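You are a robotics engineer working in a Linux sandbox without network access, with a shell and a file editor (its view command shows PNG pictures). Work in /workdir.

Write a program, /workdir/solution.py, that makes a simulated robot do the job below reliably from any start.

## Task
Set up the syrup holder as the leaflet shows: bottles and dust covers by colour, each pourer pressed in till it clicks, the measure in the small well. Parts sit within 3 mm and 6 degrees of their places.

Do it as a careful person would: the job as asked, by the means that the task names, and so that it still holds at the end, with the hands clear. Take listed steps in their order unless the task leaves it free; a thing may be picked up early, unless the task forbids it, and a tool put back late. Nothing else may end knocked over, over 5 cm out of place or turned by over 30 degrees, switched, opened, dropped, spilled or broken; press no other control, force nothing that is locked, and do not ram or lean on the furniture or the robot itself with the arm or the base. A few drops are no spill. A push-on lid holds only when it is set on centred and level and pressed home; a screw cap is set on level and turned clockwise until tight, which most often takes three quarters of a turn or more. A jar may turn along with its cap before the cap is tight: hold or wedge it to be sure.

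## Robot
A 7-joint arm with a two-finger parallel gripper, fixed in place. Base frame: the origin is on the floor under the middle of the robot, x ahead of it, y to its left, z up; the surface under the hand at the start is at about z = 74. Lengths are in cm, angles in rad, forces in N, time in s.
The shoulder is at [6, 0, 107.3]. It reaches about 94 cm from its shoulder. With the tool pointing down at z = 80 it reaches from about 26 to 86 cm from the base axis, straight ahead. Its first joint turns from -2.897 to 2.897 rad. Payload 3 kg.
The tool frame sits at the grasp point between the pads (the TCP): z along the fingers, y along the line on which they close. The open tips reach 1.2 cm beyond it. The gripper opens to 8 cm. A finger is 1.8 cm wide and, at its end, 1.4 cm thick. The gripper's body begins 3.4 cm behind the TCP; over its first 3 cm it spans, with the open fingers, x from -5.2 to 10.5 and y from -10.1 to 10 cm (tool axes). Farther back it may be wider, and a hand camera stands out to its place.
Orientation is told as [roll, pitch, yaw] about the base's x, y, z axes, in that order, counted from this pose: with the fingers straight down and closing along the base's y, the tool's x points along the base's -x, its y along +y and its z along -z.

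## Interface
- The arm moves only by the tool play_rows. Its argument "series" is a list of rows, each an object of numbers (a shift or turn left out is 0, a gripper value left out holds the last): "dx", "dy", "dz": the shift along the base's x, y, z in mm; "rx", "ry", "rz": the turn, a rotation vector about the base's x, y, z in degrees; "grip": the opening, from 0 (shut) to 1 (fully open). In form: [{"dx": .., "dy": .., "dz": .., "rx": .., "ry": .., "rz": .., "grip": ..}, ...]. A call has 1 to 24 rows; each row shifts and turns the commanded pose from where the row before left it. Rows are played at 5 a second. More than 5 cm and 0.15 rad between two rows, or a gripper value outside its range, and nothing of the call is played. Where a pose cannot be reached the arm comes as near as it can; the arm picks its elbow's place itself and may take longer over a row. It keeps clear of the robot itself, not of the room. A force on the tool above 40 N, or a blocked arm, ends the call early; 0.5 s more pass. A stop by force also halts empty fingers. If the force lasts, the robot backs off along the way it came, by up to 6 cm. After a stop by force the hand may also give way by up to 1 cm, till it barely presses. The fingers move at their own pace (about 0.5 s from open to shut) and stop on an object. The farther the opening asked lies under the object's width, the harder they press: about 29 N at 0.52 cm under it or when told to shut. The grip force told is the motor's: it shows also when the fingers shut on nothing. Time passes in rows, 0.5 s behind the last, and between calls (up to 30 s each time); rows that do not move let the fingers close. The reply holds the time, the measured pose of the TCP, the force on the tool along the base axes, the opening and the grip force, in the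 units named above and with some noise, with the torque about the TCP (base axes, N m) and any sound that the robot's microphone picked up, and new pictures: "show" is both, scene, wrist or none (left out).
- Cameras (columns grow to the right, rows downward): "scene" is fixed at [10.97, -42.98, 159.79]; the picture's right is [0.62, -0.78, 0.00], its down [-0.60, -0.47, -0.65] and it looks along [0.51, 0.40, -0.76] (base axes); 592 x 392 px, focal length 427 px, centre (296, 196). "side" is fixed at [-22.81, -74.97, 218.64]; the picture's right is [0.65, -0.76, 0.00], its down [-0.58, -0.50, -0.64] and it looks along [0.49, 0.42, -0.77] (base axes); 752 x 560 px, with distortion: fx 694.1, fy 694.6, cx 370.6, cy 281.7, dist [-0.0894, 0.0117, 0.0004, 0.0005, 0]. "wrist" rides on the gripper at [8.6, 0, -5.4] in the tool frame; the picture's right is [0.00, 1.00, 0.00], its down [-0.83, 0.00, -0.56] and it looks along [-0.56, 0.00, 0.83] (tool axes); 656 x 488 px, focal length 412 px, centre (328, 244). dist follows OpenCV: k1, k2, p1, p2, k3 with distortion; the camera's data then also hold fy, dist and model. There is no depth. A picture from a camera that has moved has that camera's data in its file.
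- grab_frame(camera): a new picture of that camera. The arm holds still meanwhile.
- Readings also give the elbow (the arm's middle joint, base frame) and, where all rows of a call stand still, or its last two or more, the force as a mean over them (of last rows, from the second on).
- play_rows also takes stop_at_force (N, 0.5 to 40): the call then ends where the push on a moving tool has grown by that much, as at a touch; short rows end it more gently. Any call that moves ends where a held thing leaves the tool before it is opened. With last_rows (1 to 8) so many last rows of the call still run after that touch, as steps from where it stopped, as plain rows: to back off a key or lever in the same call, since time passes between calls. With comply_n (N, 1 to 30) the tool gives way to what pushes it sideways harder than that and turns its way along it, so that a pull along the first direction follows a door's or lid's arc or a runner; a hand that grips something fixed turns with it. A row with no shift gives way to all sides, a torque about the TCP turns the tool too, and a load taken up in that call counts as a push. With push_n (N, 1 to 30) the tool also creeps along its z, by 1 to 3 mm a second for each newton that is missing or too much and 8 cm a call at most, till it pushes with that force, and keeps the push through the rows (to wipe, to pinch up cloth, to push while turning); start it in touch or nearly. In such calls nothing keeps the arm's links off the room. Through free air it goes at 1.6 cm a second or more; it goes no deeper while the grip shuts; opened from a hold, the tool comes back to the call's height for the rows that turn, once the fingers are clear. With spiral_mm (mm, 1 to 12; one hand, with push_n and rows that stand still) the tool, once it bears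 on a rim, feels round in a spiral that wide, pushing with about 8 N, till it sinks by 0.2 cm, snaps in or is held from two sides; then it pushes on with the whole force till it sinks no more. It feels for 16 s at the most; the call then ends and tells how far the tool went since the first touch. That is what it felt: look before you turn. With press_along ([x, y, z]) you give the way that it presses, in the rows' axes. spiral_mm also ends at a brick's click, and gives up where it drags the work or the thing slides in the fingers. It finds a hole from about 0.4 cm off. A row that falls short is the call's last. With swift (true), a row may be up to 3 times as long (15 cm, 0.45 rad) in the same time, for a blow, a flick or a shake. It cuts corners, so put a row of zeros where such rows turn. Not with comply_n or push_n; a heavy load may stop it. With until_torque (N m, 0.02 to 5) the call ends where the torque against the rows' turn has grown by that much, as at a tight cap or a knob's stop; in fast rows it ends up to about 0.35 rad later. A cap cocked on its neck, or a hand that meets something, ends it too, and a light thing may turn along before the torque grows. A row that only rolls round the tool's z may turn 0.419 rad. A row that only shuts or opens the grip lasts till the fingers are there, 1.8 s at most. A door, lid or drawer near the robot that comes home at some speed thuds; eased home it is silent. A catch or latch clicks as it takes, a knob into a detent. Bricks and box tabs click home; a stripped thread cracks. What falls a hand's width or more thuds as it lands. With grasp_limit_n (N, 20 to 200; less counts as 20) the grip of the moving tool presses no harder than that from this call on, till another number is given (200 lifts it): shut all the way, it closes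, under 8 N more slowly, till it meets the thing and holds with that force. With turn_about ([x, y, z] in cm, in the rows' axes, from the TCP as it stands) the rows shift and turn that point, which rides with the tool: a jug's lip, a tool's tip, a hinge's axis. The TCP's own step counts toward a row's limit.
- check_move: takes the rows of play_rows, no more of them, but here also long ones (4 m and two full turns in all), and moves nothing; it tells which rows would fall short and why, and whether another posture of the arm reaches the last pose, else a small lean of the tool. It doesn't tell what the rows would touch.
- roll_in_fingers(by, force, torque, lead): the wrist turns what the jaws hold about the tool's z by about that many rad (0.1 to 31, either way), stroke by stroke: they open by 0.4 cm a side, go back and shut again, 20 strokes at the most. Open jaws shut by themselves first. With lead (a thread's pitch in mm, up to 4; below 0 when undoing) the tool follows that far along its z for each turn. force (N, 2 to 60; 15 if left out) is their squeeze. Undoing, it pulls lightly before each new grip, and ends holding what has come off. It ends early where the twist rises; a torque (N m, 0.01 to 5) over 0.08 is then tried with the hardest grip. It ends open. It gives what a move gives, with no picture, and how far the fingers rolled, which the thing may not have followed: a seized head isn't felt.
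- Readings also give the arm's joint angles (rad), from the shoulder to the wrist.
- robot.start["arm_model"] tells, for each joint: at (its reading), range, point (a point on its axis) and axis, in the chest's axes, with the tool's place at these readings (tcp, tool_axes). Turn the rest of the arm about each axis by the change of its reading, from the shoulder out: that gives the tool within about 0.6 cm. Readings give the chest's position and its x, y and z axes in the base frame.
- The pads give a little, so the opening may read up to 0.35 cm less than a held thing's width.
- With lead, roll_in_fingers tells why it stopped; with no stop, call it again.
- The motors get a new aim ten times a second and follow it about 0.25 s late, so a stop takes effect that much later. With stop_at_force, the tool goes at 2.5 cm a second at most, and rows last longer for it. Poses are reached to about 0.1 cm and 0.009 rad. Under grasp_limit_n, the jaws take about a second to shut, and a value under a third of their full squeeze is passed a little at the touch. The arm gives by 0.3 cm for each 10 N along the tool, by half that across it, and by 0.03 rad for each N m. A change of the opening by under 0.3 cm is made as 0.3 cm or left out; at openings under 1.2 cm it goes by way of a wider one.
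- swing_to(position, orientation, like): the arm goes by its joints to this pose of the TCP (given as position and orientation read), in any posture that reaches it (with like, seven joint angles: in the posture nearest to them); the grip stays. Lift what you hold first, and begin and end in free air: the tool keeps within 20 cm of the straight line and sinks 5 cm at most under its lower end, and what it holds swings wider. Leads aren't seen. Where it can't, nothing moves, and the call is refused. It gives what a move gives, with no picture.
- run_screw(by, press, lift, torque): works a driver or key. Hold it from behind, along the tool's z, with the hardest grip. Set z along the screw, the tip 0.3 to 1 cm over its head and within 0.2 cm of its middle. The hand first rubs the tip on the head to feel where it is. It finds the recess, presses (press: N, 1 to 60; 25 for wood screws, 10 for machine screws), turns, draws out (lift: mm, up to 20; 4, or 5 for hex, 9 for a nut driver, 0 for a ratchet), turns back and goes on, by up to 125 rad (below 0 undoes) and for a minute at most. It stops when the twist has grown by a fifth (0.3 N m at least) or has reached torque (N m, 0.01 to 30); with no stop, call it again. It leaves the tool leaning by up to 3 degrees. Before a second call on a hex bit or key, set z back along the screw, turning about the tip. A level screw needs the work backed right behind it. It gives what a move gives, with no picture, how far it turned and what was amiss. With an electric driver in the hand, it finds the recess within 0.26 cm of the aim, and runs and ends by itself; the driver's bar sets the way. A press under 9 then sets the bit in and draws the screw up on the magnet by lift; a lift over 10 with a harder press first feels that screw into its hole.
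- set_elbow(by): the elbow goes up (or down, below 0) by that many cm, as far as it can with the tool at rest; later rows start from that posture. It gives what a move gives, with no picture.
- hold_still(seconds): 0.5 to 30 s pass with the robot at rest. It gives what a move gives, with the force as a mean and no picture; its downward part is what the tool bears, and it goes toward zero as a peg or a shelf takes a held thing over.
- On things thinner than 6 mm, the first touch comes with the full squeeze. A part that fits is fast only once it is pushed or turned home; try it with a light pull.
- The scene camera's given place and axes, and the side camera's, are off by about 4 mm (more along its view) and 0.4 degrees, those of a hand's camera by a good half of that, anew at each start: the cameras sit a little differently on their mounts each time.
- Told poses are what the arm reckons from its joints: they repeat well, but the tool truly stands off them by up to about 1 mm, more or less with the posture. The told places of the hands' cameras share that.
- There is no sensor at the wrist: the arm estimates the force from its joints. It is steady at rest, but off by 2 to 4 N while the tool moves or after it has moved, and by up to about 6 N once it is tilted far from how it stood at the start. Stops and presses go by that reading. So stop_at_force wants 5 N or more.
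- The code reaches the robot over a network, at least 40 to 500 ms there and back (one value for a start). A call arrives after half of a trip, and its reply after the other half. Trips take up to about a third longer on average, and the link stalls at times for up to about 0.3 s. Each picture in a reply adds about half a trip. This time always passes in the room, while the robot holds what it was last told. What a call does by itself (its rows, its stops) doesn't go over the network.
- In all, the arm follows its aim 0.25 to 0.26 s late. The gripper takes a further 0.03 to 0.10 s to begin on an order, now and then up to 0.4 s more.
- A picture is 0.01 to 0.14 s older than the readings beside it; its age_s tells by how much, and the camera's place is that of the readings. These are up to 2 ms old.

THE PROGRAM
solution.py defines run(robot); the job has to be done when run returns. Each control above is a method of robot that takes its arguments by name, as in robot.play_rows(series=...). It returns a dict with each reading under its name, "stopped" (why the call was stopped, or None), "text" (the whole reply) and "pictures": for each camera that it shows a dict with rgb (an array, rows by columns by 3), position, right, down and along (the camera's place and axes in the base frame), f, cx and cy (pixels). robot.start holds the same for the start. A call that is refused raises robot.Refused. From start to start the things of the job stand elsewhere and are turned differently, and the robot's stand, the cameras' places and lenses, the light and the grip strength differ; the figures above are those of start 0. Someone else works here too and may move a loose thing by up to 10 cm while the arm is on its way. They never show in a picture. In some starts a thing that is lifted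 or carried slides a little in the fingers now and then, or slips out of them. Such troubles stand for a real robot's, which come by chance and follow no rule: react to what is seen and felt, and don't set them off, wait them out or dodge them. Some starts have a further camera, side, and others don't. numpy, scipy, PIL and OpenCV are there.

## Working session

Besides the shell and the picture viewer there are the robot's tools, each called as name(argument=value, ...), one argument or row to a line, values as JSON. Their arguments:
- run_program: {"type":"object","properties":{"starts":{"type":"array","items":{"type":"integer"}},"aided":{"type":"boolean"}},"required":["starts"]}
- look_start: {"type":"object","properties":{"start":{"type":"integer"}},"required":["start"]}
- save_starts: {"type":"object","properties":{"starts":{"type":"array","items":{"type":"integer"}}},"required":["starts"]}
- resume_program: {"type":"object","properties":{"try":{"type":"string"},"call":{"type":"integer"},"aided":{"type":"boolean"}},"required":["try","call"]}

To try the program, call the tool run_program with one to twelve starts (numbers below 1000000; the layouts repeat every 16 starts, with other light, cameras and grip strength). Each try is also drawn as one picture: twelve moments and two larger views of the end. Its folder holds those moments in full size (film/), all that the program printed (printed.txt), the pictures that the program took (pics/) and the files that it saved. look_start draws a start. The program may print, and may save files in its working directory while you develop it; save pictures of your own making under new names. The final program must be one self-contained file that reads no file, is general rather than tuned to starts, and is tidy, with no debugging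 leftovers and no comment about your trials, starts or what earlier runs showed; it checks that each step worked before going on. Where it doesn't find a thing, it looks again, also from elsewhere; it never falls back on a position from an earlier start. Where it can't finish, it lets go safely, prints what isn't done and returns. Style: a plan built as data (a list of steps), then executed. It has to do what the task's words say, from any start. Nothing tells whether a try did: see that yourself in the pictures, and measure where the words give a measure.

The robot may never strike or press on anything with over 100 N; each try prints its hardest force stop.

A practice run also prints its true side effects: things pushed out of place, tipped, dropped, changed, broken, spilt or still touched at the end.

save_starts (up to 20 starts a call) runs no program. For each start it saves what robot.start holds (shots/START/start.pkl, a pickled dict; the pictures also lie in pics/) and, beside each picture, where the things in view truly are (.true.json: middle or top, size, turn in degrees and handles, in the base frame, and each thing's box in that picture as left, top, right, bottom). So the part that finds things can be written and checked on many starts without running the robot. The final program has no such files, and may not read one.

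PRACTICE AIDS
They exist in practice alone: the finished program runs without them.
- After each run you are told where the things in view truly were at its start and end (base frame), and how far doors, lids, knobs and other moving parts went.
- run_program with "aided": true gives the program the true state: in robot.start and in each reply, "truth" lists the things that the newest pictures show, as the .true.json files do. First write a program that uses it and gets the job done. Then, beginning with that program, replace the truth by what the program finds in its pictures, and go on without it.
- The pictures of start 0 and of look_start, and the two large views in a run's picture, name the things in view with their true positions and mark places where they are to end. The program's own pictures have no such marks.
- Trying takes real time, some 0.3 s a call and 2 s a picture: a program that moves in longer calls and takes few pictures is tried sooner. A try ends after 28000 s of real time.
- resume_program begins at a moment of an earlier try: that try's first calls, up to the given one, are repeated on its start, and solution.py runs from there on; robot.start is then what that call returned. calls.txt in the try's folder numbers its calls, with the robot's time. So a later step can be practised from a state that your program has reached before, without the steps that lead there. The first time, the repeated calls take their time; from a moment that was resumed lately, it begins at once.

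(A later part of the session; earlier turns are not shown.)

```bash
cd /workdir/dev; sed -n 30,185p p2_vision.py
```

```text
        self.camera = self.told @ mount
        self.tool, self.opening = tool, opening
        self.focal = float(picture["f"])
        self.centre = np.array([picture["cx"], picture["cy"]], float)
        self.rgb = (picture["rgb"] / 255 * TABLE_RGB / wood).astype(np.float32)
        logs = np.log(cv2.GaussianBlur(self.rgb, (0, 0), 0.8) + 0.08)
        self.shades = logs @ np.float32([[1 / 3, 2, 0], [1 / 3, -2, 1.5], [1 / 3, 0, -1.5]])
        self.tints = {}
        self.clear = np.zeros(self.rgb.shape[:2], np.uint8)
        self.clear[4:-4, 4:-4] = 1
        for side in (1, -1):
            corners, _ = self.project(tool.at((FINGER_HULL + opening / 2 * Y) * (1, side, 1)))
            hull = cv2.convexHull(corners.astype(np.int32))
            cv2.fillConvexPoly(self.clear, hull, 0)
            cv2.polylines(self.clear, [hull], True, 0, 9)

    def project(self, points):
        local = self.camera.local(points)
        depth = np.maximum(local[..., 2], 0.5)
        return self.centre + self.focal * local[..., :2] / depth[..., None], depth

    def shows(self, pixels):
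        return sample(self.clear, pixels) > 0

    def tint(self, name):
        """How much each pixel has the named look, from 0 to 1."""
        if name not in self.tints:
            hsv = cv2.cvtColor(cv2.GaussianBlur(self.rgb, (0, 0), 1.0), cv2.COLOR_RGB2HSV)
            hue, sat, val = (hsv[..., 0] + 130) % 360 - 130, hsv[..., 1], hsv[..., 2]
            lit = ramp(val, 0.1, 0.17)
            looks = {
                "red": lambda: ramp(hue, -14, -8) * ramp(hue, 15, 11) * ramp(sat, 0.18, 0.27)
                * ramp(val, 0.3, 0.42),
                "yellow": lambda: ramp(hue + 22 * (sat - 0.6).clip(0), 37, 41) * ramp(hue, 62, 55)
                * ramp(sat, 0.25, 0.38) * lit,
                "green": lambda: ramp(hue, 50, 65) * ramp(hue, 175, 155) * ramp(sat, 0.12, 0.22) * lit,
                "purple": lambda: ramp(hue, -110, -95) * ramp(hue, -4, -14) * ramp(sat, 0.1, 0.2) * lit,
                "copper": lambda: ramp(hue, 10, 15) * ramp(hue, 29.5, 26) * ramp(sat, 0.63, 0.73),
                "hollow": lambda: ramp(hue, 20, 14) * ramp(sat, 0.55, 0.7) * ramp(val, 0.52, 0.4),
                "dark": lambda: ramp(val, 0.38, 0.3),
                "black": lambda: ramp(val, 0.4, 0.28) * ramp(sat * val, 0.13, 0.08),
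                "steel": lambda: cv2.dilate(ramp(sat, 0.4, 0.26) * ramp(val, 0.33, 0.48), np.ones((3, 3))),
                "pale": lambda: ramp(val, 0.6, 0.74) * ramp(sat, 0.54, 0.49) * ramp(hue, 30, 32.5)
                * ramp(hue, 42, 38) * ramp(sat, 0.2, 0.3),
                "wood": lambda: ramp(hue, 20, 25) * ramp(hue, 42, 37) * ramp(sat, 0.35, 0.45) * ramp(val, 0.3, 0.42),
                "paper": lambda: ramp(sat, 0.3, 0.22) * ramp(val, 0.5, 0.62),
            }
            self.tints[name] = looks[name]().astype(np.float32)
        return self.tints[name]


def edges(view, thing, reach, others=()):
    """Pairs the points of the thing's outline with edges up to reach pixels off.

    Returns the points, the pixels by which each moves for a cm along the base's
    axes, how far off its edge is, and how clear that edge is.
    """
    eye = thing.pose.local(view.camera.p)
    pieces = thing.shape.outline(eye)
    nothing = np.zeros((0, 3)), np.zeros((0, 3)), np.zeros(0), np.zeros(0)
    if not pieces:
        return nothing
    local = np.concatenate([piece[0] for piece in pieces])
    tangents = np.concatenate([piece[1] for piece in pieces]) @ thing.pose.R.T
    tints = np.concatenate([[piece[2]] * len(piece[0]) for piece in pieces])
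    points = thing.pose.at(local)
    pixels, depth = view.project(points)
    keep = view.shows(pixels) & (depth > 2) & ~thing.shape.hides(local, eye)
    for other in others:
        if other is not thing and keep.any() and is_between(other, view.camera.p, thing):
            keep[keep] = ~other.shape.hides(other.pose.local(points[keep]), other.pose.local(view.camera.p))
    points, tangents, tints, pixels = points[keep], tangents[keep], tints[keep], pixels[keep]
    if not keep.any():
        return nothing
    normals = unit(view.project(points + 0.01 * tangents)[0] - pixels)[:, ::-1] * (1, -1)
    moves = np.stack([((view.project(points + 0.01 * e)[0] - pixels) * normals).sum(1) / 0.01
                      for e in np.eye(3)], 1)

    half = int(np.ceil(reach)) + 3
    across = np.arange(-half, half + 1.0)
    spots = pixels[:, None] + across[:, None] * normals[:, None]
    beside = 1.2 * normals[:, None, ::-1] * (1, -1)
    shades = sum(sample(view.shades, spots + k * beside) for k in (-1, 0, 1)) / 3
    slope = np.linalg.norm(shades[:, 2:] - shades[:, :-2], axis=-1)
    before, here, after = slope[:, :-2], slope[:, 1:-1], slope[:, 2:]
    clear = here ** 2 / (here ** 2 + 0.11 ** 2) * (here >= before) * (here > after)
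    for name in set(tints) - {"any"}:
        rows = tints == name
        tint = sample(view.tint(name), spots[rows])
        clear[rows] *= 0.2 + 0.8 * ramp(np.abs(tint[:, 4:] - tint[:, :-4]), 0.1, 0.5)
    offsets = across[2:-2] + 0.5 * (after - before) / np.maximum(2 * here - before - after, 1e-6)
    clear *= view.shows(spots[:, 2:-2])
    merit = clear * (0.3 + here) ** 0.5 * np.exp(-(across[2:-2] / reach) ** 2)
    best = np.arange(len(points)), merit.argmax(1)
    return points, moves, np.where(merit[best] > 0, offsets[best], 0), clear[best]


def is_between(other, eye, thing):
    """Whether the other thing may hide some of the thing from the eye."""
    sight = thing.middle - eye
    share = np.clip((other.middle - eye) @ sight / (sight @ sight), 0, 1)
    return np.linalg.norm(eye + share * sight - other.middle) < (other.shape.span + share * thing.shape.span) / 2


def solve(rows, offsets, clear, reach, spread, drift):
    """The robust least-squares step for unknowns with that prior spread."""
    step = np.zeros(rows.shape[1])
    for _ in range(3):
        weight = clear / (1 + ((offsets - rows @ step) / (0.45 * reach)) ** 2) ** 2
        weighted = rows.T * weight / (1 + 0.3 * reach ** 2)
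        step = np.linalg.solve(weighted @ rows + np.diag(spread ** -2.0),
                               weighted @ offsets - drift / spread ** 2)
    return step


def match(thing, views, others=()):
    """The share of the thing's outline that the views bear out."""
    found = [edges(view, thing, 2, others)[2:] for view in views]
    offsets, clear = (np.concatenate(part) for part in zip(*found))
    return float((clear * np.exp(-(offsets / 1.5) ** 2)).sum() / max(len(clear), 25))


def best_match(things):
    return max(things, key=lambda thing: thing.match)


def fit(thing, views, spread, others=(), slack=0.6, axes=np.eye(3), pivot=None):
    """The thing, moved until its outline lies on the edges in the views.

    spread: how far it may shift along the axes (cm) and turn about them (degrees).
    slack:  how far off its outline may be at first (cm).
    """
    spread = np.maximum(np.array(spread, float) * np.repeat([1, np.pi / 180], 3), 1e-5)
    hinge = thing.pose.local(thing.middle if pivot is None else pivot)
    others = [other for other in others if other is not thing]
    drift = np.zeros(6)
    for shrink in (1, 0.7, 0.5, 0.35, 0.2, 0.1, 0):
        centre = thing.pose.at(hinge)
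        rows, offsets, clear, reaches = [], [], [], []
        for view in views:
            reach = max(2.0, shrink * slack * view.focal / np.linalg.norm(view.camera.p - centre))
            points, moves, offset, weight = edges(view, thing, reach, others)
            rows.append(np.hstack([moves @ axes, np.cross(points - centre, moves) @ axes]))
            offsets.append(offset)
            clear.append(weight)
            reaches.append(np.full(len(offset), reach))
        step = solve(*map(np.concatenate, (rows, offsets, clear, reaches)), spread, drift)
        drift += step
        spin = Rotation.from_rotvec(axes @ step[3:]).as_matrix()
        thing = thing.placed(thing.pose.turned(spin, centre).shifted(axes @ step[:3]))
    return replace(thing, match=match(thing, views, others))


def calibrate(holder, views):
    """The camera's true pose in its told one, and the holder, from views all round it and of the fingertips."""
    mount, drift = Pose(np.zeros(3)), np.zeros(12)
```

```bash
cd /workdir/dev; cat p3_arm.py p4_plan.py
```

```text
# --------------------------------------------------------------------- arm

MOST_ROWS = 24
FELL_SHORT = "the arm fell short"


class Setback(Exception):
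    """A step did not go as planned."""


class Chain:
    """The arm's kinematics, for many postures at once."""

    def __init__(self, start):
        model = start["arm_model"]
        chest = Pose(np.array(start["chest position"], float), np.array(start["chest axes"], float).T)
        self.at = np.array(model["at"])
        self.low, self.high = np.array(model["range"]).T
        self.points = chest.at(model["point"])
        self.axes = unit(model["axis"]) @ chest.R.T
        self.tool = chest @ Pose(np.array(model["tcp"]), np.array(model["tool_axes"]).T)

    def forward(self, joints):
        """The tool's place and axes, and a point and the axis of each joint."""
        spin, shift = np.tile(np.eye(3), (len(joints), 1, 1)), np.zeros((len(joints), 3))
        points, axes = np.zeros((2, len(joints), 7, 3))
        for j in range(7):
            points[:, j], axes[:, j] = spin @ self.points[j] + shift, spin @ self.axes[j]
            step = Rotation.from_rotvec((joints[:, j, None] - self.at[j]) * axes[:, j]).as_matrix()
            spin = step @ spin
            shift = (step @ (shift - points[:, j])[..., None])[..., 0] + points[:, j]
        return spin @ self.tool.p + shift, spin @ self.tool.R, points, axes

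    def yaw(self, pose):
        """The bearing that the camera faces, wound the way that the wrist can turn."""
        middle = bearing(pose.p - self.points[0]) - np.degrees(self.low[6] + self.high[6]) / 2
        return middle + wrap(bearing(pose.R[:, 1]) - 90 - middle)

    def solve(self, poses):
        """Joint angles for the poses, and how far (rad) each posture is from a limit."""
        places, frames = np.array([pose.p for pose in poses]), np.array([pose.R for pose in poses])
        joints = np.tile([0, 0.3, 0, 1.6, 0, 1.3, 0], (len(poses), 1))
        joints[:, 0] = [np.radians(bearing(pose.p - self.points[0])) for pose in poses]
        joints[:, 6] = joints[:, 0] - np.radians([self.yaw(pose) for pose in poses])
        ease = np.array([1, 1, 0.3, 1, 1, 1, 1])
        for _ in range(25):
            place, frame, points, axes = self.forward(joints)
            error = np.hstack([(places - place) / 30, rotvec(frames @ frame.transpose(0, 2, 1))])
            effect = np.concatenate([np.cross(axes, place[:, None] - points) / 30, axes], 2) * ease[:, None]
            normal = effect.transpose(0, 2, 1) @ effect + 2e-3 * np.eye(6)
            step = ease * (effect @ np.linalg.solve(normal, error[..., None]))[..., 0]
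            step /= np.maximum(np.abs(step).max(1, keepdims=True) / 0.5, 1)
            joints = np.clip(joints + step, self.low, self.high)
        leeway = np.minimum(joints - self.low - [0, 0, 0, 0.3, 0, 0, 0], self.high - joints).min(1)
        return joints, np.where(np.linalg.norm(error, axis=1) < 0.004, leeway, -1)

    def blend(self, start, end, share):
        """A pose on the way between two others, which bends round the shoulder."""
        shoulder, ends = self.points[0], (start, end)
        yaws, sides = [self.yaw(pose) for pose in ends], [bearing(pose.p - shoulder) for pose in ends]
        first, last = (Pose(turn(UP, -side) @ (pose.p - shoulder), turn(UP, -yaw) @ pose.R)
                       for pose, yaw, side in zip(ends, yaws, sides))
        between = first.towards(last, share)
        yaw, side = (np.interp(share, (0, 1), pair) for pair in (yaws, sides))
        return Pose(shoulder + turn(UP, side) @ between.p, turn(UP, yaw) @ between.R)

    def leg(self, start, end, stride, spin=7.5):
        """Poses from start to end, up to stride cm and spin degrees apart, closer at the ends."""
        halfway = self.blend(start, end, 0.5)
        turned = sum(np.degrees(np.linalg.norm(rotvec(halfway.R @ pose.R.T))) for pose in (start, end))
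        length = sum(np.linalg.norm(halfway.p - pose.p) for pose in (start, end))
        count = int(np.ceil(max(length / stride, turned / spin, 0.1))) + 2
        pace = np.minimum(np.minimum(np.arange(count) + 1, count - np.arange(count)) / 3, 1)
        return [self.blend(start, end, share) for share in np.cumsum(pace) / pace.sum()]


class Arm:
    """Moves the robot and keeps its last readings."""

    def __init__(self, robot):
        self.robot = robot
        self.chain = Chain(robot.start)
        self.reading = robot.start
        self.sounds = ""

    @property
    def pose(self):
        spin = Rotation.from_euler("xyz", self.reading["orientation"]).as_matrix()
        return Pose(np.array(self.reading["position"], float), spin @ FINGERS_DOWN)

    @property
    def opening(self):
        return self.reading["gripper_width"]

    @property
    def is_twisted(self):
        """Whether the upper arm or the wrist has turned so far that the reach suffers."""
        joints = self.reading["joint angles"]
        return abs(joints[2]) > 1.2 or abs(joints[4]) > 2.2

    def play(self, rows, **options):
        """Plays the rows; returns why they were stopped, if they were."""
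        try:
            self.reading = self.robot.play_rows(series=rows, **options)
        except self.robot.Refused as refusal:
            raise Setback(f"a move was refused: {refusal}") from refusal
        self.sounds += str(self.reading.get("heard") or "")
        return self.reading["stopped"]

    def follow(self, corners, stride=4.0, **options):
        """Goes from corner to corner; returns why it stopped, if it did."""
        poses = [self.pose]
        for corner in corners:
            poses += self.chain.leg(poses[-1], corner, stride)
        for first in range(0, len(poses) - 1, MOST_ROWS):
            stretch = poses[first:first + MOST_ROWS + 1]
            steps = [np.r_[10 * (b.p - a.p), np.degrees(rotvec(b.R @ a.R.T))] for a, b in zip(stretch, stretch[1:])]
            rows = [dict(zip(("dx", "dy", "dz", "rx", "ry", "rz"), step.tolist())) for step in steps]
            if stopped := self.play(rows, **options):
                return stopped
            miss = stretch[-1].inverse() @ self.pose
            if np.linalg.norm(miss.p) > 1.5 or np.linalg.norm(rotvec(miss.R)) > 0.1:
                return FELL_SHORT
        return None

    def swing(self, pose):
        """Goes by the joints, high over the table, to the pose with the elbow up."""
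        angles = Rotation.from_matrix(pose.R @ FINGERS_DOWN).as_euler("xyz")
        try:
            self.reading = self.robot.swing_to(position=pose.p.tolist(), orientation=angles.tolist(),
                                               like=self.chain.solve([pose])[0][0].tolist())
        except self.robot.Refused:
            return self.follow([pose])
        return self.reading["stopped"]

    def travel(self, corners):
        """Follows a way that should be free, and keeps the elbow up; returns whether it got to the end."""
        stopped = self.follow(corners)
        if stopped and stopped != FELL_SHORT:
            raise Setback(stopped)
        joints = np.array([self.reading["joint angles"], self.chain.solve([self.pose])[0][0]])
        elbow, upright = self.chain.forward(joints)[2][:, 3, 2]
        if upright - elbow > 2:
            self.reading = self.robot.set_elbow(by=float(upright - elbow))
        return not stopped

    def open_to(self, width):
        self.play([{"grip": float(np.clip(width / 8, 0, 1))}])

    def picture(self):
        return self.robot.grab_frame(camera="wrist")["pictures"]["wrist"]
# ---------------------------------------------------------------- planning

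def balls(xs, ys, zs, radius):
    return [(x, y, z, radius) for x, y, z in product(xs, ys, zs)]


# Balls (x, y, z, radius) in the tool's axes that enclose the hand with a little to spare.
FINGER = np.array(balls((-0.7, 0, 0.7), (0.2, 0.7, 1.18), (1.0, 0.5, 0, -0.5), 0.29)
                  + balls((-0.55, 0.55), (0.5, 1.35), (-1.3,), 0.55)
                  + balls((-0.55, 0.55), (0.6, 1.4, 2.1), (-2.3, -3.0), 0.6))
HAND = np.array(balls((-1.35, -0.45, 0.45, 1.35), np.linspace(-9.7, 9.7, 21), (-3.98,), 0.75)
                + balls((0,), np.linspace(-8.2, 8.2, 9), (-6.4, -9.2), 2.8)
                + balls((-4.6, -3.4), (-1, 0, 1), (-5.3, -6.5, -7.7), 0.95)
                + balls((9.3,), (-0.6, 0.6), (-6.9,), 2.7) + balls((4, 6.5), (0,), (-8.6,), 2.0)
                + balls((0,), (0,), (-14, -18), 5.6) + balls((0,), (-6.2,), (-13.5,), 3.8))
AMPLE = 5.0
STAND_OFF = 7.0
HOVER = 2.0
GOOD = 1.15


@dataclass(frozen=True, eq=False)
class Grip:
    """A way to hold a part: the tool in its axes, the width held, how little it is liked, whether it can seat it."""
    pose: Pose
    width: float
    cost: float
    inserts: bool = True


def grips(height, slants, back, width, cost, twist=0, **more):
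    """Grips at a height on the axis, the tool leant by each slant against it and drawn back."""
    frames = [tool_axes(0, slant) @ turn(UP, twist) for slant in slants]
    return [Grip(Pose(height * UP - back * axes[:, 2], axes), width, cost + 0.03 * rank, **more)
            for rank, axes in enumerate(frames)]


GRIPS = {
    BOTTLE: grips(14.5, (0, 15, -15), 0, 2.54, 0) + grips(14.7, (30, -30, 45), 0, 2.54, 0.1)
    + grips(7.0, (60, 75, 90, -90), 1.0, 5.2, 0.3, inserts=False),
    COVER: grips(5.2, (0, 15, -15), 0, 3.2, 0) + grips(5.2, (30, -30, 45, 60), 0.2, 3.2, 0.2)
    + grips(4.0, (90, -90, 75), 0.3, 3.3, 0.3, inserts=False),
    MEASURE: grips(5.3, (30, 40, 20, 50, -30, 0), 0, 3.6, 0)
    + grips(3.5, (90, -90, 75, 60), 0.3, 3.6, 0.3, inserts=False),
    POURER: grips(4.45, (0,), 0, 0.8, 0)
    + grips(2.9, (50, 55, 60, 45), 0.35, 2.76, 0) + grips(3.5, (45, 55), 0.35, 2.76, 0.2)
    + grips(COLLAR, (90, -90, 75, -75, 105, -105), 0.1, 2.76, 0.1, inserts=False)
    + grips(COLLAR, (90, -90), 2.15, 1.0, 0.3, twist=90, inserts=False)
    + grips(0.9, (90, -90, 105, -105), 0.1, 1.64, 0.3, inserts=False)
    + grips(4.4, (90, -90, 75, -75), 0.2, 0.75, 0.4, inserts=False),
}


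@dataclass(frozen=True, eq=False)
class Seat:
    """Where a part goes: its pose in the axes of a host, and how deep it enters.

    sway: how far off the middle it goes down the first half; clicks: whether it has to be pressed in.
    """
    host: Thing
    offset: Pose
    depth: float = 0.0
    sway: np.ndarray = field(default_factory=lambda: np.zeros(3))
    clicks: bool = False

    @property
    def pose(self):
        return self.host.pose @ self.offset

    @property
    def entered(self):
        """How far over its place a part may be that has passed all rims."""
        return 0.85 if self.clicks else 1.2

    def takes(self, part, within):
        """Whether the part is in the seat, or no farther over it than that."""
        off = part.pose.p - self.pose.p
        return np.hypot(*off[:2]) < 0.8 and abs(off[2]) < within and angle(part.pose.axis, self.pose.axis) < 12


@dataclass(frozen=True, eq=False)
class Grasp:
    grip: Grip
    tool: Pose
    opening: float
    merit: float


@dataclass(frozen=True, eq=False)
class Transfer:
    part: Thing
    grasp: Grasp
    seat: Seat
    merit: float


def backed(pose, by):
    return pose.shifted(-by * pose.axis)


def letting_go(width):
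    """The opening that frees a part held at this width, wide enough to pass a bent spout."""
    return float(np.clip(width + 0.9, 2.3, 8))


def rolled(pose, degrees):
    return pose @ Pose(np.zeros(3), turn(UP, degrees))


class Planner:
    """Chooses grasps, places and ways that the arm reaches and that touch nothing."""

    def __init__(self, chain, table, failed=()):
        self.chain = chain
        self.table = table
        self.failed = Counter(failed)

    def cost(self, grip):
        """How little the grip is liked; it grows once the grip has failed twice."""
        return grip.cost + 0.35 * max(self.failed[grip] - 1, 0)

    def room(self, poses, opening, things, load=None, target=None):
        """For each tool pose: the room (cm) round the arm and its load, and how awkward the posture is.

        Room to the table and to the target of a grasp counts manifold, as both are known best.
        It counts for little at the edge of the reach, and where a leaning tool would wind up a straight wrist.
        """
        joints, leeway = self.chain.solve(poses)
        _, _, points, axes = self.chain.forward(joints)
        finger = FINGER + (0, opening / 2, 0, 0)
        hand = [HAND, finger, finger * (1, -1, 1, 1)]
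        if load:
            hand.append(np.pad(load.pose.at(load.shape.skin()), ((0, 0), (0, 1))))
        hand = np.vstack(hand)
        wrist, forearm = points[:, 4], unit(points[:, 3] - points[:, 4])
        links = [(wrist + 4 * axes[:, 5], 7), (wrist - 4 * axes[:, 5], 7), (points[:, 6] - 12 * axes[:, 6], 6),
                 (wrist + 12 * forearm, 9), (wrist + 24 * forearm, 9)]
        centres = np.concatenate([np.array([pose.at(hand[:, :3]) for pose in poses]),
                                  np.stack([centre for centre, _ in links], 1)], 1)
        radii = np.broadcast_to(np.r_[hand[:, 3], [radius for _, radius in links]], centres.shape[:2])
        room = np.minimum((1 if load else 4) * (centres[..., 2] - self.table - radii), AMPLE)
        for thing in things:
            beyond = np.linalg.norm(centres - thing.middle, axis=-1) - thing.shape.span / 2 - radii
            near = beyond < np.maximum(room.min(1, keepdims=True), 0)
            away = (thing.distance(centres[near]) - radii[near]) * (2 if thing is target else 1)
            room[near] = np.minimum(room[near], away)
        winding = ramp(joints[:, 5], 0.3, 0.05) * ramp(np.array([angle(pose.axis, -UP) for pose in poses]), 4, 12)
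        awkward = (0.6 * ramp(leeway, 0.35, 0) + 0.2 * winding + 0.15 * np.abs(joints[:, 4])
                   + 0.02 * np.abs(joints[:, 6] + 0.4))
        room, strain = room.min(1), np.where(leeway > 0.05, winding * bool(load), 1)
        return (np.where(leeway > -0.1, room - 0.8 * strain * np.maximum(room, 0), -np.inf),
                np.where(leeway > 0.05, awkward, np.inf))

    def merits(self, ways, opening, things, target=None):
        """How good each of several short ways is, up to 2; below 0 where it touches or is out of reach."""
        poses = [pose for way in ways for pose in way]
        room, awkward = (v.reshape(len(ways), -1) for v in self.room(poses, opening, things, target=target))
        awkward = awkward.max(1)
        room = np.where(np.isfinite(awkward), room.min(1), -AMPLE)
        return np.where(room > 0, 1 + np.sqrt(np.clip(room, 0, 1)) - np.minimum(awkward, 0.9), room)

    def grasp(self, part, grip, things):
        """The best grasp of the part with this grip; things include the part."""
        from_above = bearing(part.pose.R.T @ UP) - bearing(-grip.pose.axis)
        rolls = [(roll, 0) for roll in range(0, 360, 10)]
        if part.tilt > 25:
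            rolls = [(from_above + off, abs(off)) for off in range(-30, 31, 10)]
        tools = [(rolled(part.pose, roll) @ grip.pose, off) for roll, off in rolls]
        tools = [(tool, off) for tool, off in tools if tool.axis[2] < -0.45]
        options = [Grasp(grip, part.pose, 0, -AMPLE)]
        for opening in np.minimum(grip.width + np.array([2.0, 1.1, 0.6]), 8):
            if tools and max(option.merit for option in options) < 1.7:
                ways = [[backed(tool, by) for by in (0, 1.5, 3.5, STAND_OFF)] for tool, _ in tools]
                options += [Grasp(grip, tool, opening, merit * (1 - off / 150))
                            for (tool, off), merit in zip(tools, self.merits(ways, opening, things, part))]
        return max(options, key=lambda option: option.merit)

    def placing(self, hold, width, seat, things, near):
        """The best turn about its own axis for a part going to the seat, and its merit.

        hold is the tool in the part's axes; of equal turns, the one closest to the tool pose near wins.
        """
        turns = np.arange(0, 360, 10) if seat.pose.axis[2] > 0.9 else np.zeros(1)
        tools = [rolled(seat.pose, degrees) @ hold for degrees in turns]
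        ways = [[tool.shifted((seat.depth + HOVER) * UP), tool, backed(tool, 2), backed(tool, STAND_OFF)]
                for tool in tools]
        merits = self.merits(ways, letting_go(width), things)
        spin = np.array([abs(self.chain.yaw(tool) - self.chain.yaw(near)) for tool in tools])
        best = np.argmax(merits + (merits > 0) * (1 - 0.0005 * spin))
        return turns[best], merits[best]

    def ease(self, part, things):
        """The merit of the best grasp of the part, wherever it may have to go."""
        grasps = (self.grasp(part, grip, things) for grip in GRIPS[part.shape])
        return max(grasp.merit - grasp.grip.cost * (grasp.merit > 0.5) for grasp in grasps)

    def transfer(self, part, seats, others):
        """The best grasp that also brings the part to one of the seats; its merit covers both ends."""
        best = Transfer(part, None, None, -AMPLE)
        for grip in GRIPS[part.shape]:
            within = [seat for seat in seats if grip.inserts or not seat.depth]
            cost = self.cost(grip)
            if within and best.merit < 1.7 - cost:
                grasp = self.grasp(part, grip, [*others, part])
                hold = part.pose.inverse() @ grasp.tool
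                for seat in within:
                    if grasp.merit > max(best.merit + cost + 0.01, 0):
                        merit = min(grasp.merit, self.placing(hold, grip.width, seat, others, grasp.tool)[1])
                        merit = max(merit - cost, 0.01) if merit > 0 else merit
                        best = max(best, Transfer(part, grasp, seat, merit), key=lambda option: option.merit)
        return best

    def lanes(self, part, others):
        """Level shifts that would take a lying part farther out into the open, the most useful first."""
        skin, lengths, options = part.pose.at(part.shape.skin()), np.arange(31.0), []
        for degrees in range(0, 360, 15):
            lane = np.outer(lengths, heading(bearing(part.pose.axis) + degrees))
            low = np.min([other.distance(skin + lane[:, None]).min(1) for other in others], 0)
            high = np.min([other.distance(part.middle + lane + 9 * UP) for other in others], 0)
            openness = np.minimum(low, 3) + np.minimum(high, 11)
            gains = openness - openness[0] - (0.15 + 0.15 * abs(np.sin(np.radians(2 * degrees)))) * lengths
            gains[np.minimum.accumulate(low) < min(low[0], 0) - 0.3] = 0
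            options.append((gains.max(), lane[min(gains.argmax(), 10)]))
        return [shift for gain, shift in sorted(options, key=lambda option: -option[0]) if gain > 0.3]

    def push(self, part, others):
        """The tool's poses at the start and end of a push that frees a lying part, or None."""
        for shift, share in product(self.lanes(part, others), (1, 0.4)):
            line = part.middle - np.outer(np.arange(0, 12, 0.2), unit(shift))
            spots = [line[np.argmax(part.distance(line) > away)] for away in (1.4, 2.0)]
            heights = self.table + np.arange(1.7, part.middle[2] - self.table + 1.5, 0.8)
            starts = [Pose(np.r_[spot[:2], height], tool_axes(yaw, lean)) for spot, height, yaw, lean
                      in product(spots, heights, range(0, 360, 15), (0, -20, -35, 20))]
            merits = self.merits([[backed(start, by) for by in (0, 2, 4, STAND_OFF)] for start in starts],
                                 0, [*others, part], part)
            starts, merits = [start for start, merit in zip(starts, merits) if merit > 0], merits[merits > 0]
            if starts:
                travel = share * shift + 0.6 * unit(shift)
                ways = [[backed(start.shifted(k * travel), by) for k, by in ((0.35, 0), (0.7, 0), (1, 0), (1, STAND_OFF))]
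                        for start in starts]
                merits = np.minimum(merits, self.merits(ways, 0, others))
                if merits.max() > 0:
                    return starts[merits.argmax()], ways[merits.argmax()][2]
        return None

    def route(self, start, end, opening, things, wanted, load=None):
        """Corners of a short way that keeps the wanted room: up, across (nearer the base if need be), down."""
        def climbs(pose, top, heights):
            """Poses on the way from pose to top that are these heights up, each with its room."""
            poses = [pose.towards(top, h / heights[-1]) for h in range(heights[-1] + 1)]
            room, _ = self.room(poses, opening, things, load)
            free = np.minimum.accumulate(room) >= min(room[0], 0) - 0.2
            return [(poses[h], room[h]) for h in heights if free[h]]

        rises = climbs(start, start.shifted(28 * UP), (0, 2, 5, 9, 14, 20, 28))
        if not any(room > 0.5 for _, room in rises[4:]):
            rises += climbs(start, Pose(start.p + 20 * UP, tool_axes(self.chain.yaw(start))), (9, 14, 20))
        options = []
        for (first, room), (last, more_room), pulls in product(
                rises, climbs(end, end.shifted(20 * UP), (0, 2, 5, 9, 14, 20)),
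                ((0, 0), (0, 9), (0, 18), (14, 0), (20, 14))):
            detour = [top.shifted(pull * unit((self.chain.points[0] - top.p) * (1, 1, 0)))
                      for top, pull in zip((first, last), pulls) if pull]
            options.append((min(room, more_room), [start, first, *detour, last, end]))
        options.sort(key=lambda option: sum(np.linalg.norm(b.p - a.p) for a, b in zip(option[1], option[1][1:])))
        best = 0.2, None
        for room, way in options:
            if room > min(best[0] + 0.5, wanted):
                poses = [pose for a, b in zip(way[1:-2], way[2:-1]) for pose in self.chain.leg(a, b, 2.0, 12)]
                room = min(room, self.room(poses, opening, things, load)[0].min())
                if room > best[0]:
                    best = room, way
                if room >= wanted:
                    break
        if best[1] is None:
            raise Setback("no free way was found")
        return [b for a, b in zip(best[1], best[1][1:]) if not np.allclose(a.at(np.eye(3)), b.at(np.eye(3)))]
```

```bash
cd /workdir/dev; cat p5_scene.py
```

```text
# ------------------------------------------------------------------- scene

KIT = ([(BOTTLE, colour) for colour in COLOURS] + [(COVER, colour) for colour in COLOURS]
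       + [(MEASURE, "copper")] + [(POURER, "")] * 4)
TABLE_GUESS = 74.0
CLEAR, SURE, LIKELY, FAINT = 0.54, 0.44, 0.35, 0.15

# Rounds of looks for the holder: (distance from the base, bearings).
SWEEPS = ((55, (48, 16, -16, -48)), (48, (-80, -32, 0, 32, 80)))
# Rounds of looks for the parts: (x, y in the holder's axes, yaw, lean, distance).
SURVEYS = (
    ((28, 0, -20, 0, 46), (28, -2, -70, 0, 44), (0, -4, -80, 0, 40), (0, 0, 0, 0, 27), (0, -4, 90, 0, 40),
     (-28, 0, 20, 0, 46), (-28, -2, 70, 0, 44), (-20, -14, 170, -25, 40), (0, -4, 170, -25, 32),
     (20, -14, 150, -25, 40)),
    ((35, -15, -75, -15, 38), (30, 12, -30, -10, 36), (12, 6, -60, -20, 34), (12, -22, -40, -30, 36),
     (-12, -22, 40, -30, 36), (-12, 6, 60, -20, 34), (-30, 12, 30, -10, 36), (-35, -15, 75, -15, 38)))
# The neighbours' places on either side, the wall behind and the holder's screwed-down tabs, in its axes.
BOUNDS = ((Bar("neighbour", (40, 120, 32)), (-75, 0, 0)), (Bar("neighbour", (40, 120, 32)), (75, 0, 0)),
          (Bar("wall", (200, 10, 80)), (0, 42, 0)), (Bar("tabs", (37.2, 2.0, 0.5)), (0, 0, 0)))


class Scene:
    """What stands where, kept up by looking with the hand's camera."""

    def __init__(self, arm):
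        self.arm = arm
        self.wood, self.mount = TABLE_RGB, Pose(np.zeros(3))
        self.eye = arm.pose.inverse() @ self.view_of(arm.robot.start["pictures"]["wrist"]).told
        self.table = TABLE_GUESS
        self.holder = self.block = self.bare = None
        self.fixtures, self.parts, self.wells = [], [], {}
        self.failed_grips = []
        self.given_up = 0

    @property
    def things(self):
        return self.fixtures + [self.block] * bool(self.block) + self.parts

    @property
    def planner(self):
        return Planner(self.arm.chain, self.table, self.failed_grips)

    @property
    def aloft(self):
        """A planner that keeps the hand over anything that may have been put on the table unseen."""
        return Planner(self.arm.chain, self.table + BOTTLE.height + 1)

    def others(self, *these):
        return [thing for thing in self.things if thing not in these]

    def missing(self):
        wanted = list(KIT)
        for part in self.parts:
            wanted.remove((part.shape, part.colour))
        return wanted

    def forget(self, thing):
        self.parts = [part for part in self.parts if part is not thing]
        if thing is self.block:
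            self.block = None

    def view_of(self, picture):
        return View(picture, self.arm.pose, self.arm.opening, self.mount, self.wood)

    def view(self):
        return self.view_of(self.arm.picture())

    def lookout(self, distance, yaw):
        return Pose(distance * heading(yaw) + (self.table + 44) * UP, tool_axes(yaw, -12))

    def reach(self, pose, planner, wanted):
        """Takes the empty hand to the pose, untwisting the arm if need be; returns whether it got there."""
        arm = self.arm
        for attempt in range(3):
            if arm.is_twisted or attempt == 2:
                high = self.lookout(56, np.clip(bearing(arm.pose.p), -45, 45))
                arm.travel(self.aloft.route(arm.pose, high, arm.opening, self.things, AMPLE))
                arm.swing(high)
            if arm.travel(planner.route(arm.pose, pose, arm.opening, self.things, wanted)):
                return True
        return False

    def look(self, point, yaw, lean, distance):
        """A view of the point from that side (as a list, empty if the arm can't get there)."""
        frames = [(tool_axes(yaw + aside, lean + flatter), distance + farther)
                  for flatter, aside, farther in product((0, 20), (0, 20, -20), range(0, 19, 3))]
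        poses = [Pose(point - axes @ self.eye.at(far * UP), axes) for axes, far in frames]
        free = self.aloft.room(poses, 8, self.things)[0] > 3
        if not free.any() or not self.reach(poses[free.argmax()], self.aloft, 3):
            return []
        if self.arm.opening < 7:
            self.arm.open_to(8)
        return [self.view()]

    def approach(self, tool, opening):
        """Brings the hand, with that opening, to where it can go straight on to this pose of the tool."""
        self.arm.open_to(opening)
        if not self.reach(backed(tool, STAND_OFF), self.planner, 4):
            raise Setback(FELL_SHORT)

    def look_round(self, point, sides=(-35, 35), distance=34):
        """Views of the point from several sides, beginning where the hand is."""
        outward = bearing(point - self.arm.chain.points[0])
        yaws = sorted((outward + side for side in sides), key=lambda yaw: abs(yaw - self.arm.chain.yaw(self.arm.pose)))
        return [view for yaw in yaws for view in self.look(point, yaw, -10, distance)]

    def survey(self, looks):
        behind = bearing(self.holder.pose.R[:, 1])
        return [view for x, y, yaw, lean, distance in looks
                for view in self.look(self.holder.pose.at((x, y, 3)), behind + yaw, lean, distance)]

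    def ground(self, spacing=0.5):
        """Points all over the working area of the table."""
        grid = level_grid(np.zeros(3), 52, spacing).reshape(-1, 3)
        return self.holder.pose.at(grid[(grid[:, 1] > -38) & (grid[:, 1] < 30)])

    def explore(self):
        """Finds the holder, gauges the camera on it, and finds all the rest."""
        arm = self.arm
        arm.travel([arm.pose.shifted((self.table + 42 - arm.pose.p[2]) * UP)])
        for distance, bearings in SWEEPS:
            shots = []
            for yaw in sorted(bearings, key=lambda yaw: -yaw * arm.pose.p[1]):
                arm.swing(self.lookout(distance, yaw))
                shots.append((arm.picture(), arm.pose, arm.opening))
            self.wood = table_colour([shot[0] for shot in shots])
            views = [View(*shot, self.mount, self.wood) for shot in shots]
            self.holder = find_holder(views, self.table)
            if self.holder.match > LIKELY:
                break
        else:
            raise Setback("the holder was not found")
        bounds = [Thing(bar, self.holder.pose @ Pose(np.array(at, float))) for bar, at in BOUNDS]
        self.fixtures = [self.holder, find_leaflet(views, self.holder), *bounds]
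        views += self.survey(SURVEYS[0])
        self.mount, self.holder = calibrate(self.holder, views)
        self.table = self.holder.pose.p[2]
        self.fixtures = [self.holder, find_leaflet(views, self.holder), *bounds]
        self.wells = well_colours(self.holder, views)
        self.bare = bare_spots(self.ground(3.0), views)
        self.find_missing(views, self.ground())
        self.search(rounds=SURVEYS[1:])

    def find_missing(self, views, ground):
        """Looks for what is missing over the ground in these views, and closer where in doubt."""
        if not self.block:
            block = find_block(views, ground.mean(0), self.things)
            self.block = block if block.match > SURE else None
        for sure, levels in ((True, [ground]), (False, [ground, self.perches(ground)])):
            for shape, colour in dict.fromkeys(self.missing()):
                for rank, guess in enumerate(self.guesses(shape, colour, views, levels)):
                    if (shape, colour) in self.missing() and self.has_room(guess):
                        if not sure and guess.match > FAINT and rank < 4:
                            guess = appraise(guess, self.look_round(guess.middle, (-50, 0, 50), 26), self.things, True)
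                        if guess.match > (SURE if sure else LIKELY) and self.has_room(guess):
                            self.parts.append(guess)

    def perches(self, ground):
        """Those of the points of the table that lie by the holder or the block, raised to their tops."""
        return np.vstack([ground[bar.distance(ground) < 4] + bar.shape.height * UP
                          for bar in (self.holder, self.block) if bar])

    def guesses(self, shape, colour, views, levels):
        """Where such a part may be, in a seat or else on these levels; the best match first."""
        found = []
        for seat in self.niches(shape):
            seen = self.verdict(Thing(shape, seat.pose, colour), views)
            if seen and seat.takes(seen, 1):
                found.append(seen if shape is POURER else with_marks(seen, views))
        for lying, level in product((False, True), levels):
            if shape is POURER and lying:
                found += find_parts(shape, colour, views, level, lying, self.things, 14)
            elif shape is not POURER and all(guess.match < CLEAR for guess in found):
                found += find_parts(shape, colour, views, level, lying, self.things)
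        return sorted(found, key=lambda thing: -thing.match)

    def rest(self, pose):
        return Seat(self.holder, self.holder.pose.inverse() @ pose)

    def well(self, x):
        return Seat(self.holder, Pose(np.array([x, 0, WELL_FLOOR])), HOLDER.height - WELL_FLOOR)

    def block_holes(self):
        return [Seat(self.block, Pose(np.array([x, 0, 0.5])), 2.1) for x, _ in BLOCK.holes if self.block]

    def niches(self, shape):
        """The seats in which a part of this shape may have come to stand."""
        bottles = [part for part in self.parts if part.shape is BOTTLE and self.is_seated(part)]
        if shape is POURER:
            return self.block_holes() + [Seat(bottle, Pose((POURER_SEAT + 0.5) * UP), 1.6) for bottle in bottles]
        wells = [self.well(x) for x, radius in HOLDER.holes if radius > shape.radius(0)]
        return wells + [Seat(bottle, Pose(COVER_SEAT * UP), 6.5) for bottle in bottles if shape is COVER]

    def has_room(self, part):
        """Whether no known part lies where this one would."""
        spine = part.pose.at(np.outer((0.2, 0.4, 0.6), part.shape.height * UP))
        rivals = [other for other in self.parts if other.shape is part.shape or not self.is_seated(other)]
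        return all(other.distance(spine).min() > 0.2 for other in rivals)

    def verdict(self, thing, views):
        """The thing as the views show it (its match is 0 if it has moved), or None if they can't tell."""
        showing = [view for view in views if in_sight(thing, view, self.things)]
        if not showing:
            return None
        showing = nearest_views(showing, thing.middle, 3) or showing
        seen = refine(thing, showing, self.others(thing), 0.4)
        if seen.match < CLEAR:
            seen = best_match([seen, refine(thing, showing, self.others(thing), 1.2)])
        return seen if gap(seen.middle, thing.middle) < 1.2 else replace(seen, match=0)

    def recheck(self, thing, views=()):
        """The thing as these views show it or, in doubt, closer ones; None if it has gone."""
        seen = self.verdict(thing, views)
        if not seen or seen.match < SURE:
            seen = self.verdict(thing, self.look_round(thing.middle, (-60, 0, 60), 28))
        return seen if seen and seen.match >= SURE else None

    def confirm(self, things, views):
        """Checks those of the things that the views show; forgets and returns those gone."""
        gone = []
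        for thing in things:
            seen = self.verdict(thing, views)
            if seen and seen.match < SURE:
                if not (seen := self.recheck(thing)):
                    gone.append(thing)
                    self.forget(thing)
                elif not self.is_seated(thing):
                    thing.pose = seen.pose
        return gone

    def is_seated(self, thing):
        return thing.tilt < 12 and any(gap(thing.pose.p, self.well(x).pose.p) < 1 for x, _ in HOLDER.holes)

    def loose(self):
        return [thing for thing in self.others(*self.fixtures) if not self.is_seated(thing)]

    def lack(self):
        return len(self.missing()) + (not self.block)

    def search(self, near=(), rounds=SURVEYS):
        """Looks for what has gone missing since the last search: round the points first, then all over."""
        for point in near:
            if self.lack() > self.given_up:
                point = np.r_[point[:2], self.table + 3]
                views = self.look_round(point, (-75, -25, 25, 75), 38)
                self.confirm(self.loose(), views)
                ground = self.ground()
                self.find_missing(views, ground[np.linalg.norm(ground - point, axis=1) < 20])
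        for looks in rounds:
            if self.lack() > self.given_up:
                views = self.survey(looks)
                self.confirm(self.loose(), views)
                self.find_missing(views, self.ground())
        self.given_up = self.lack()
```

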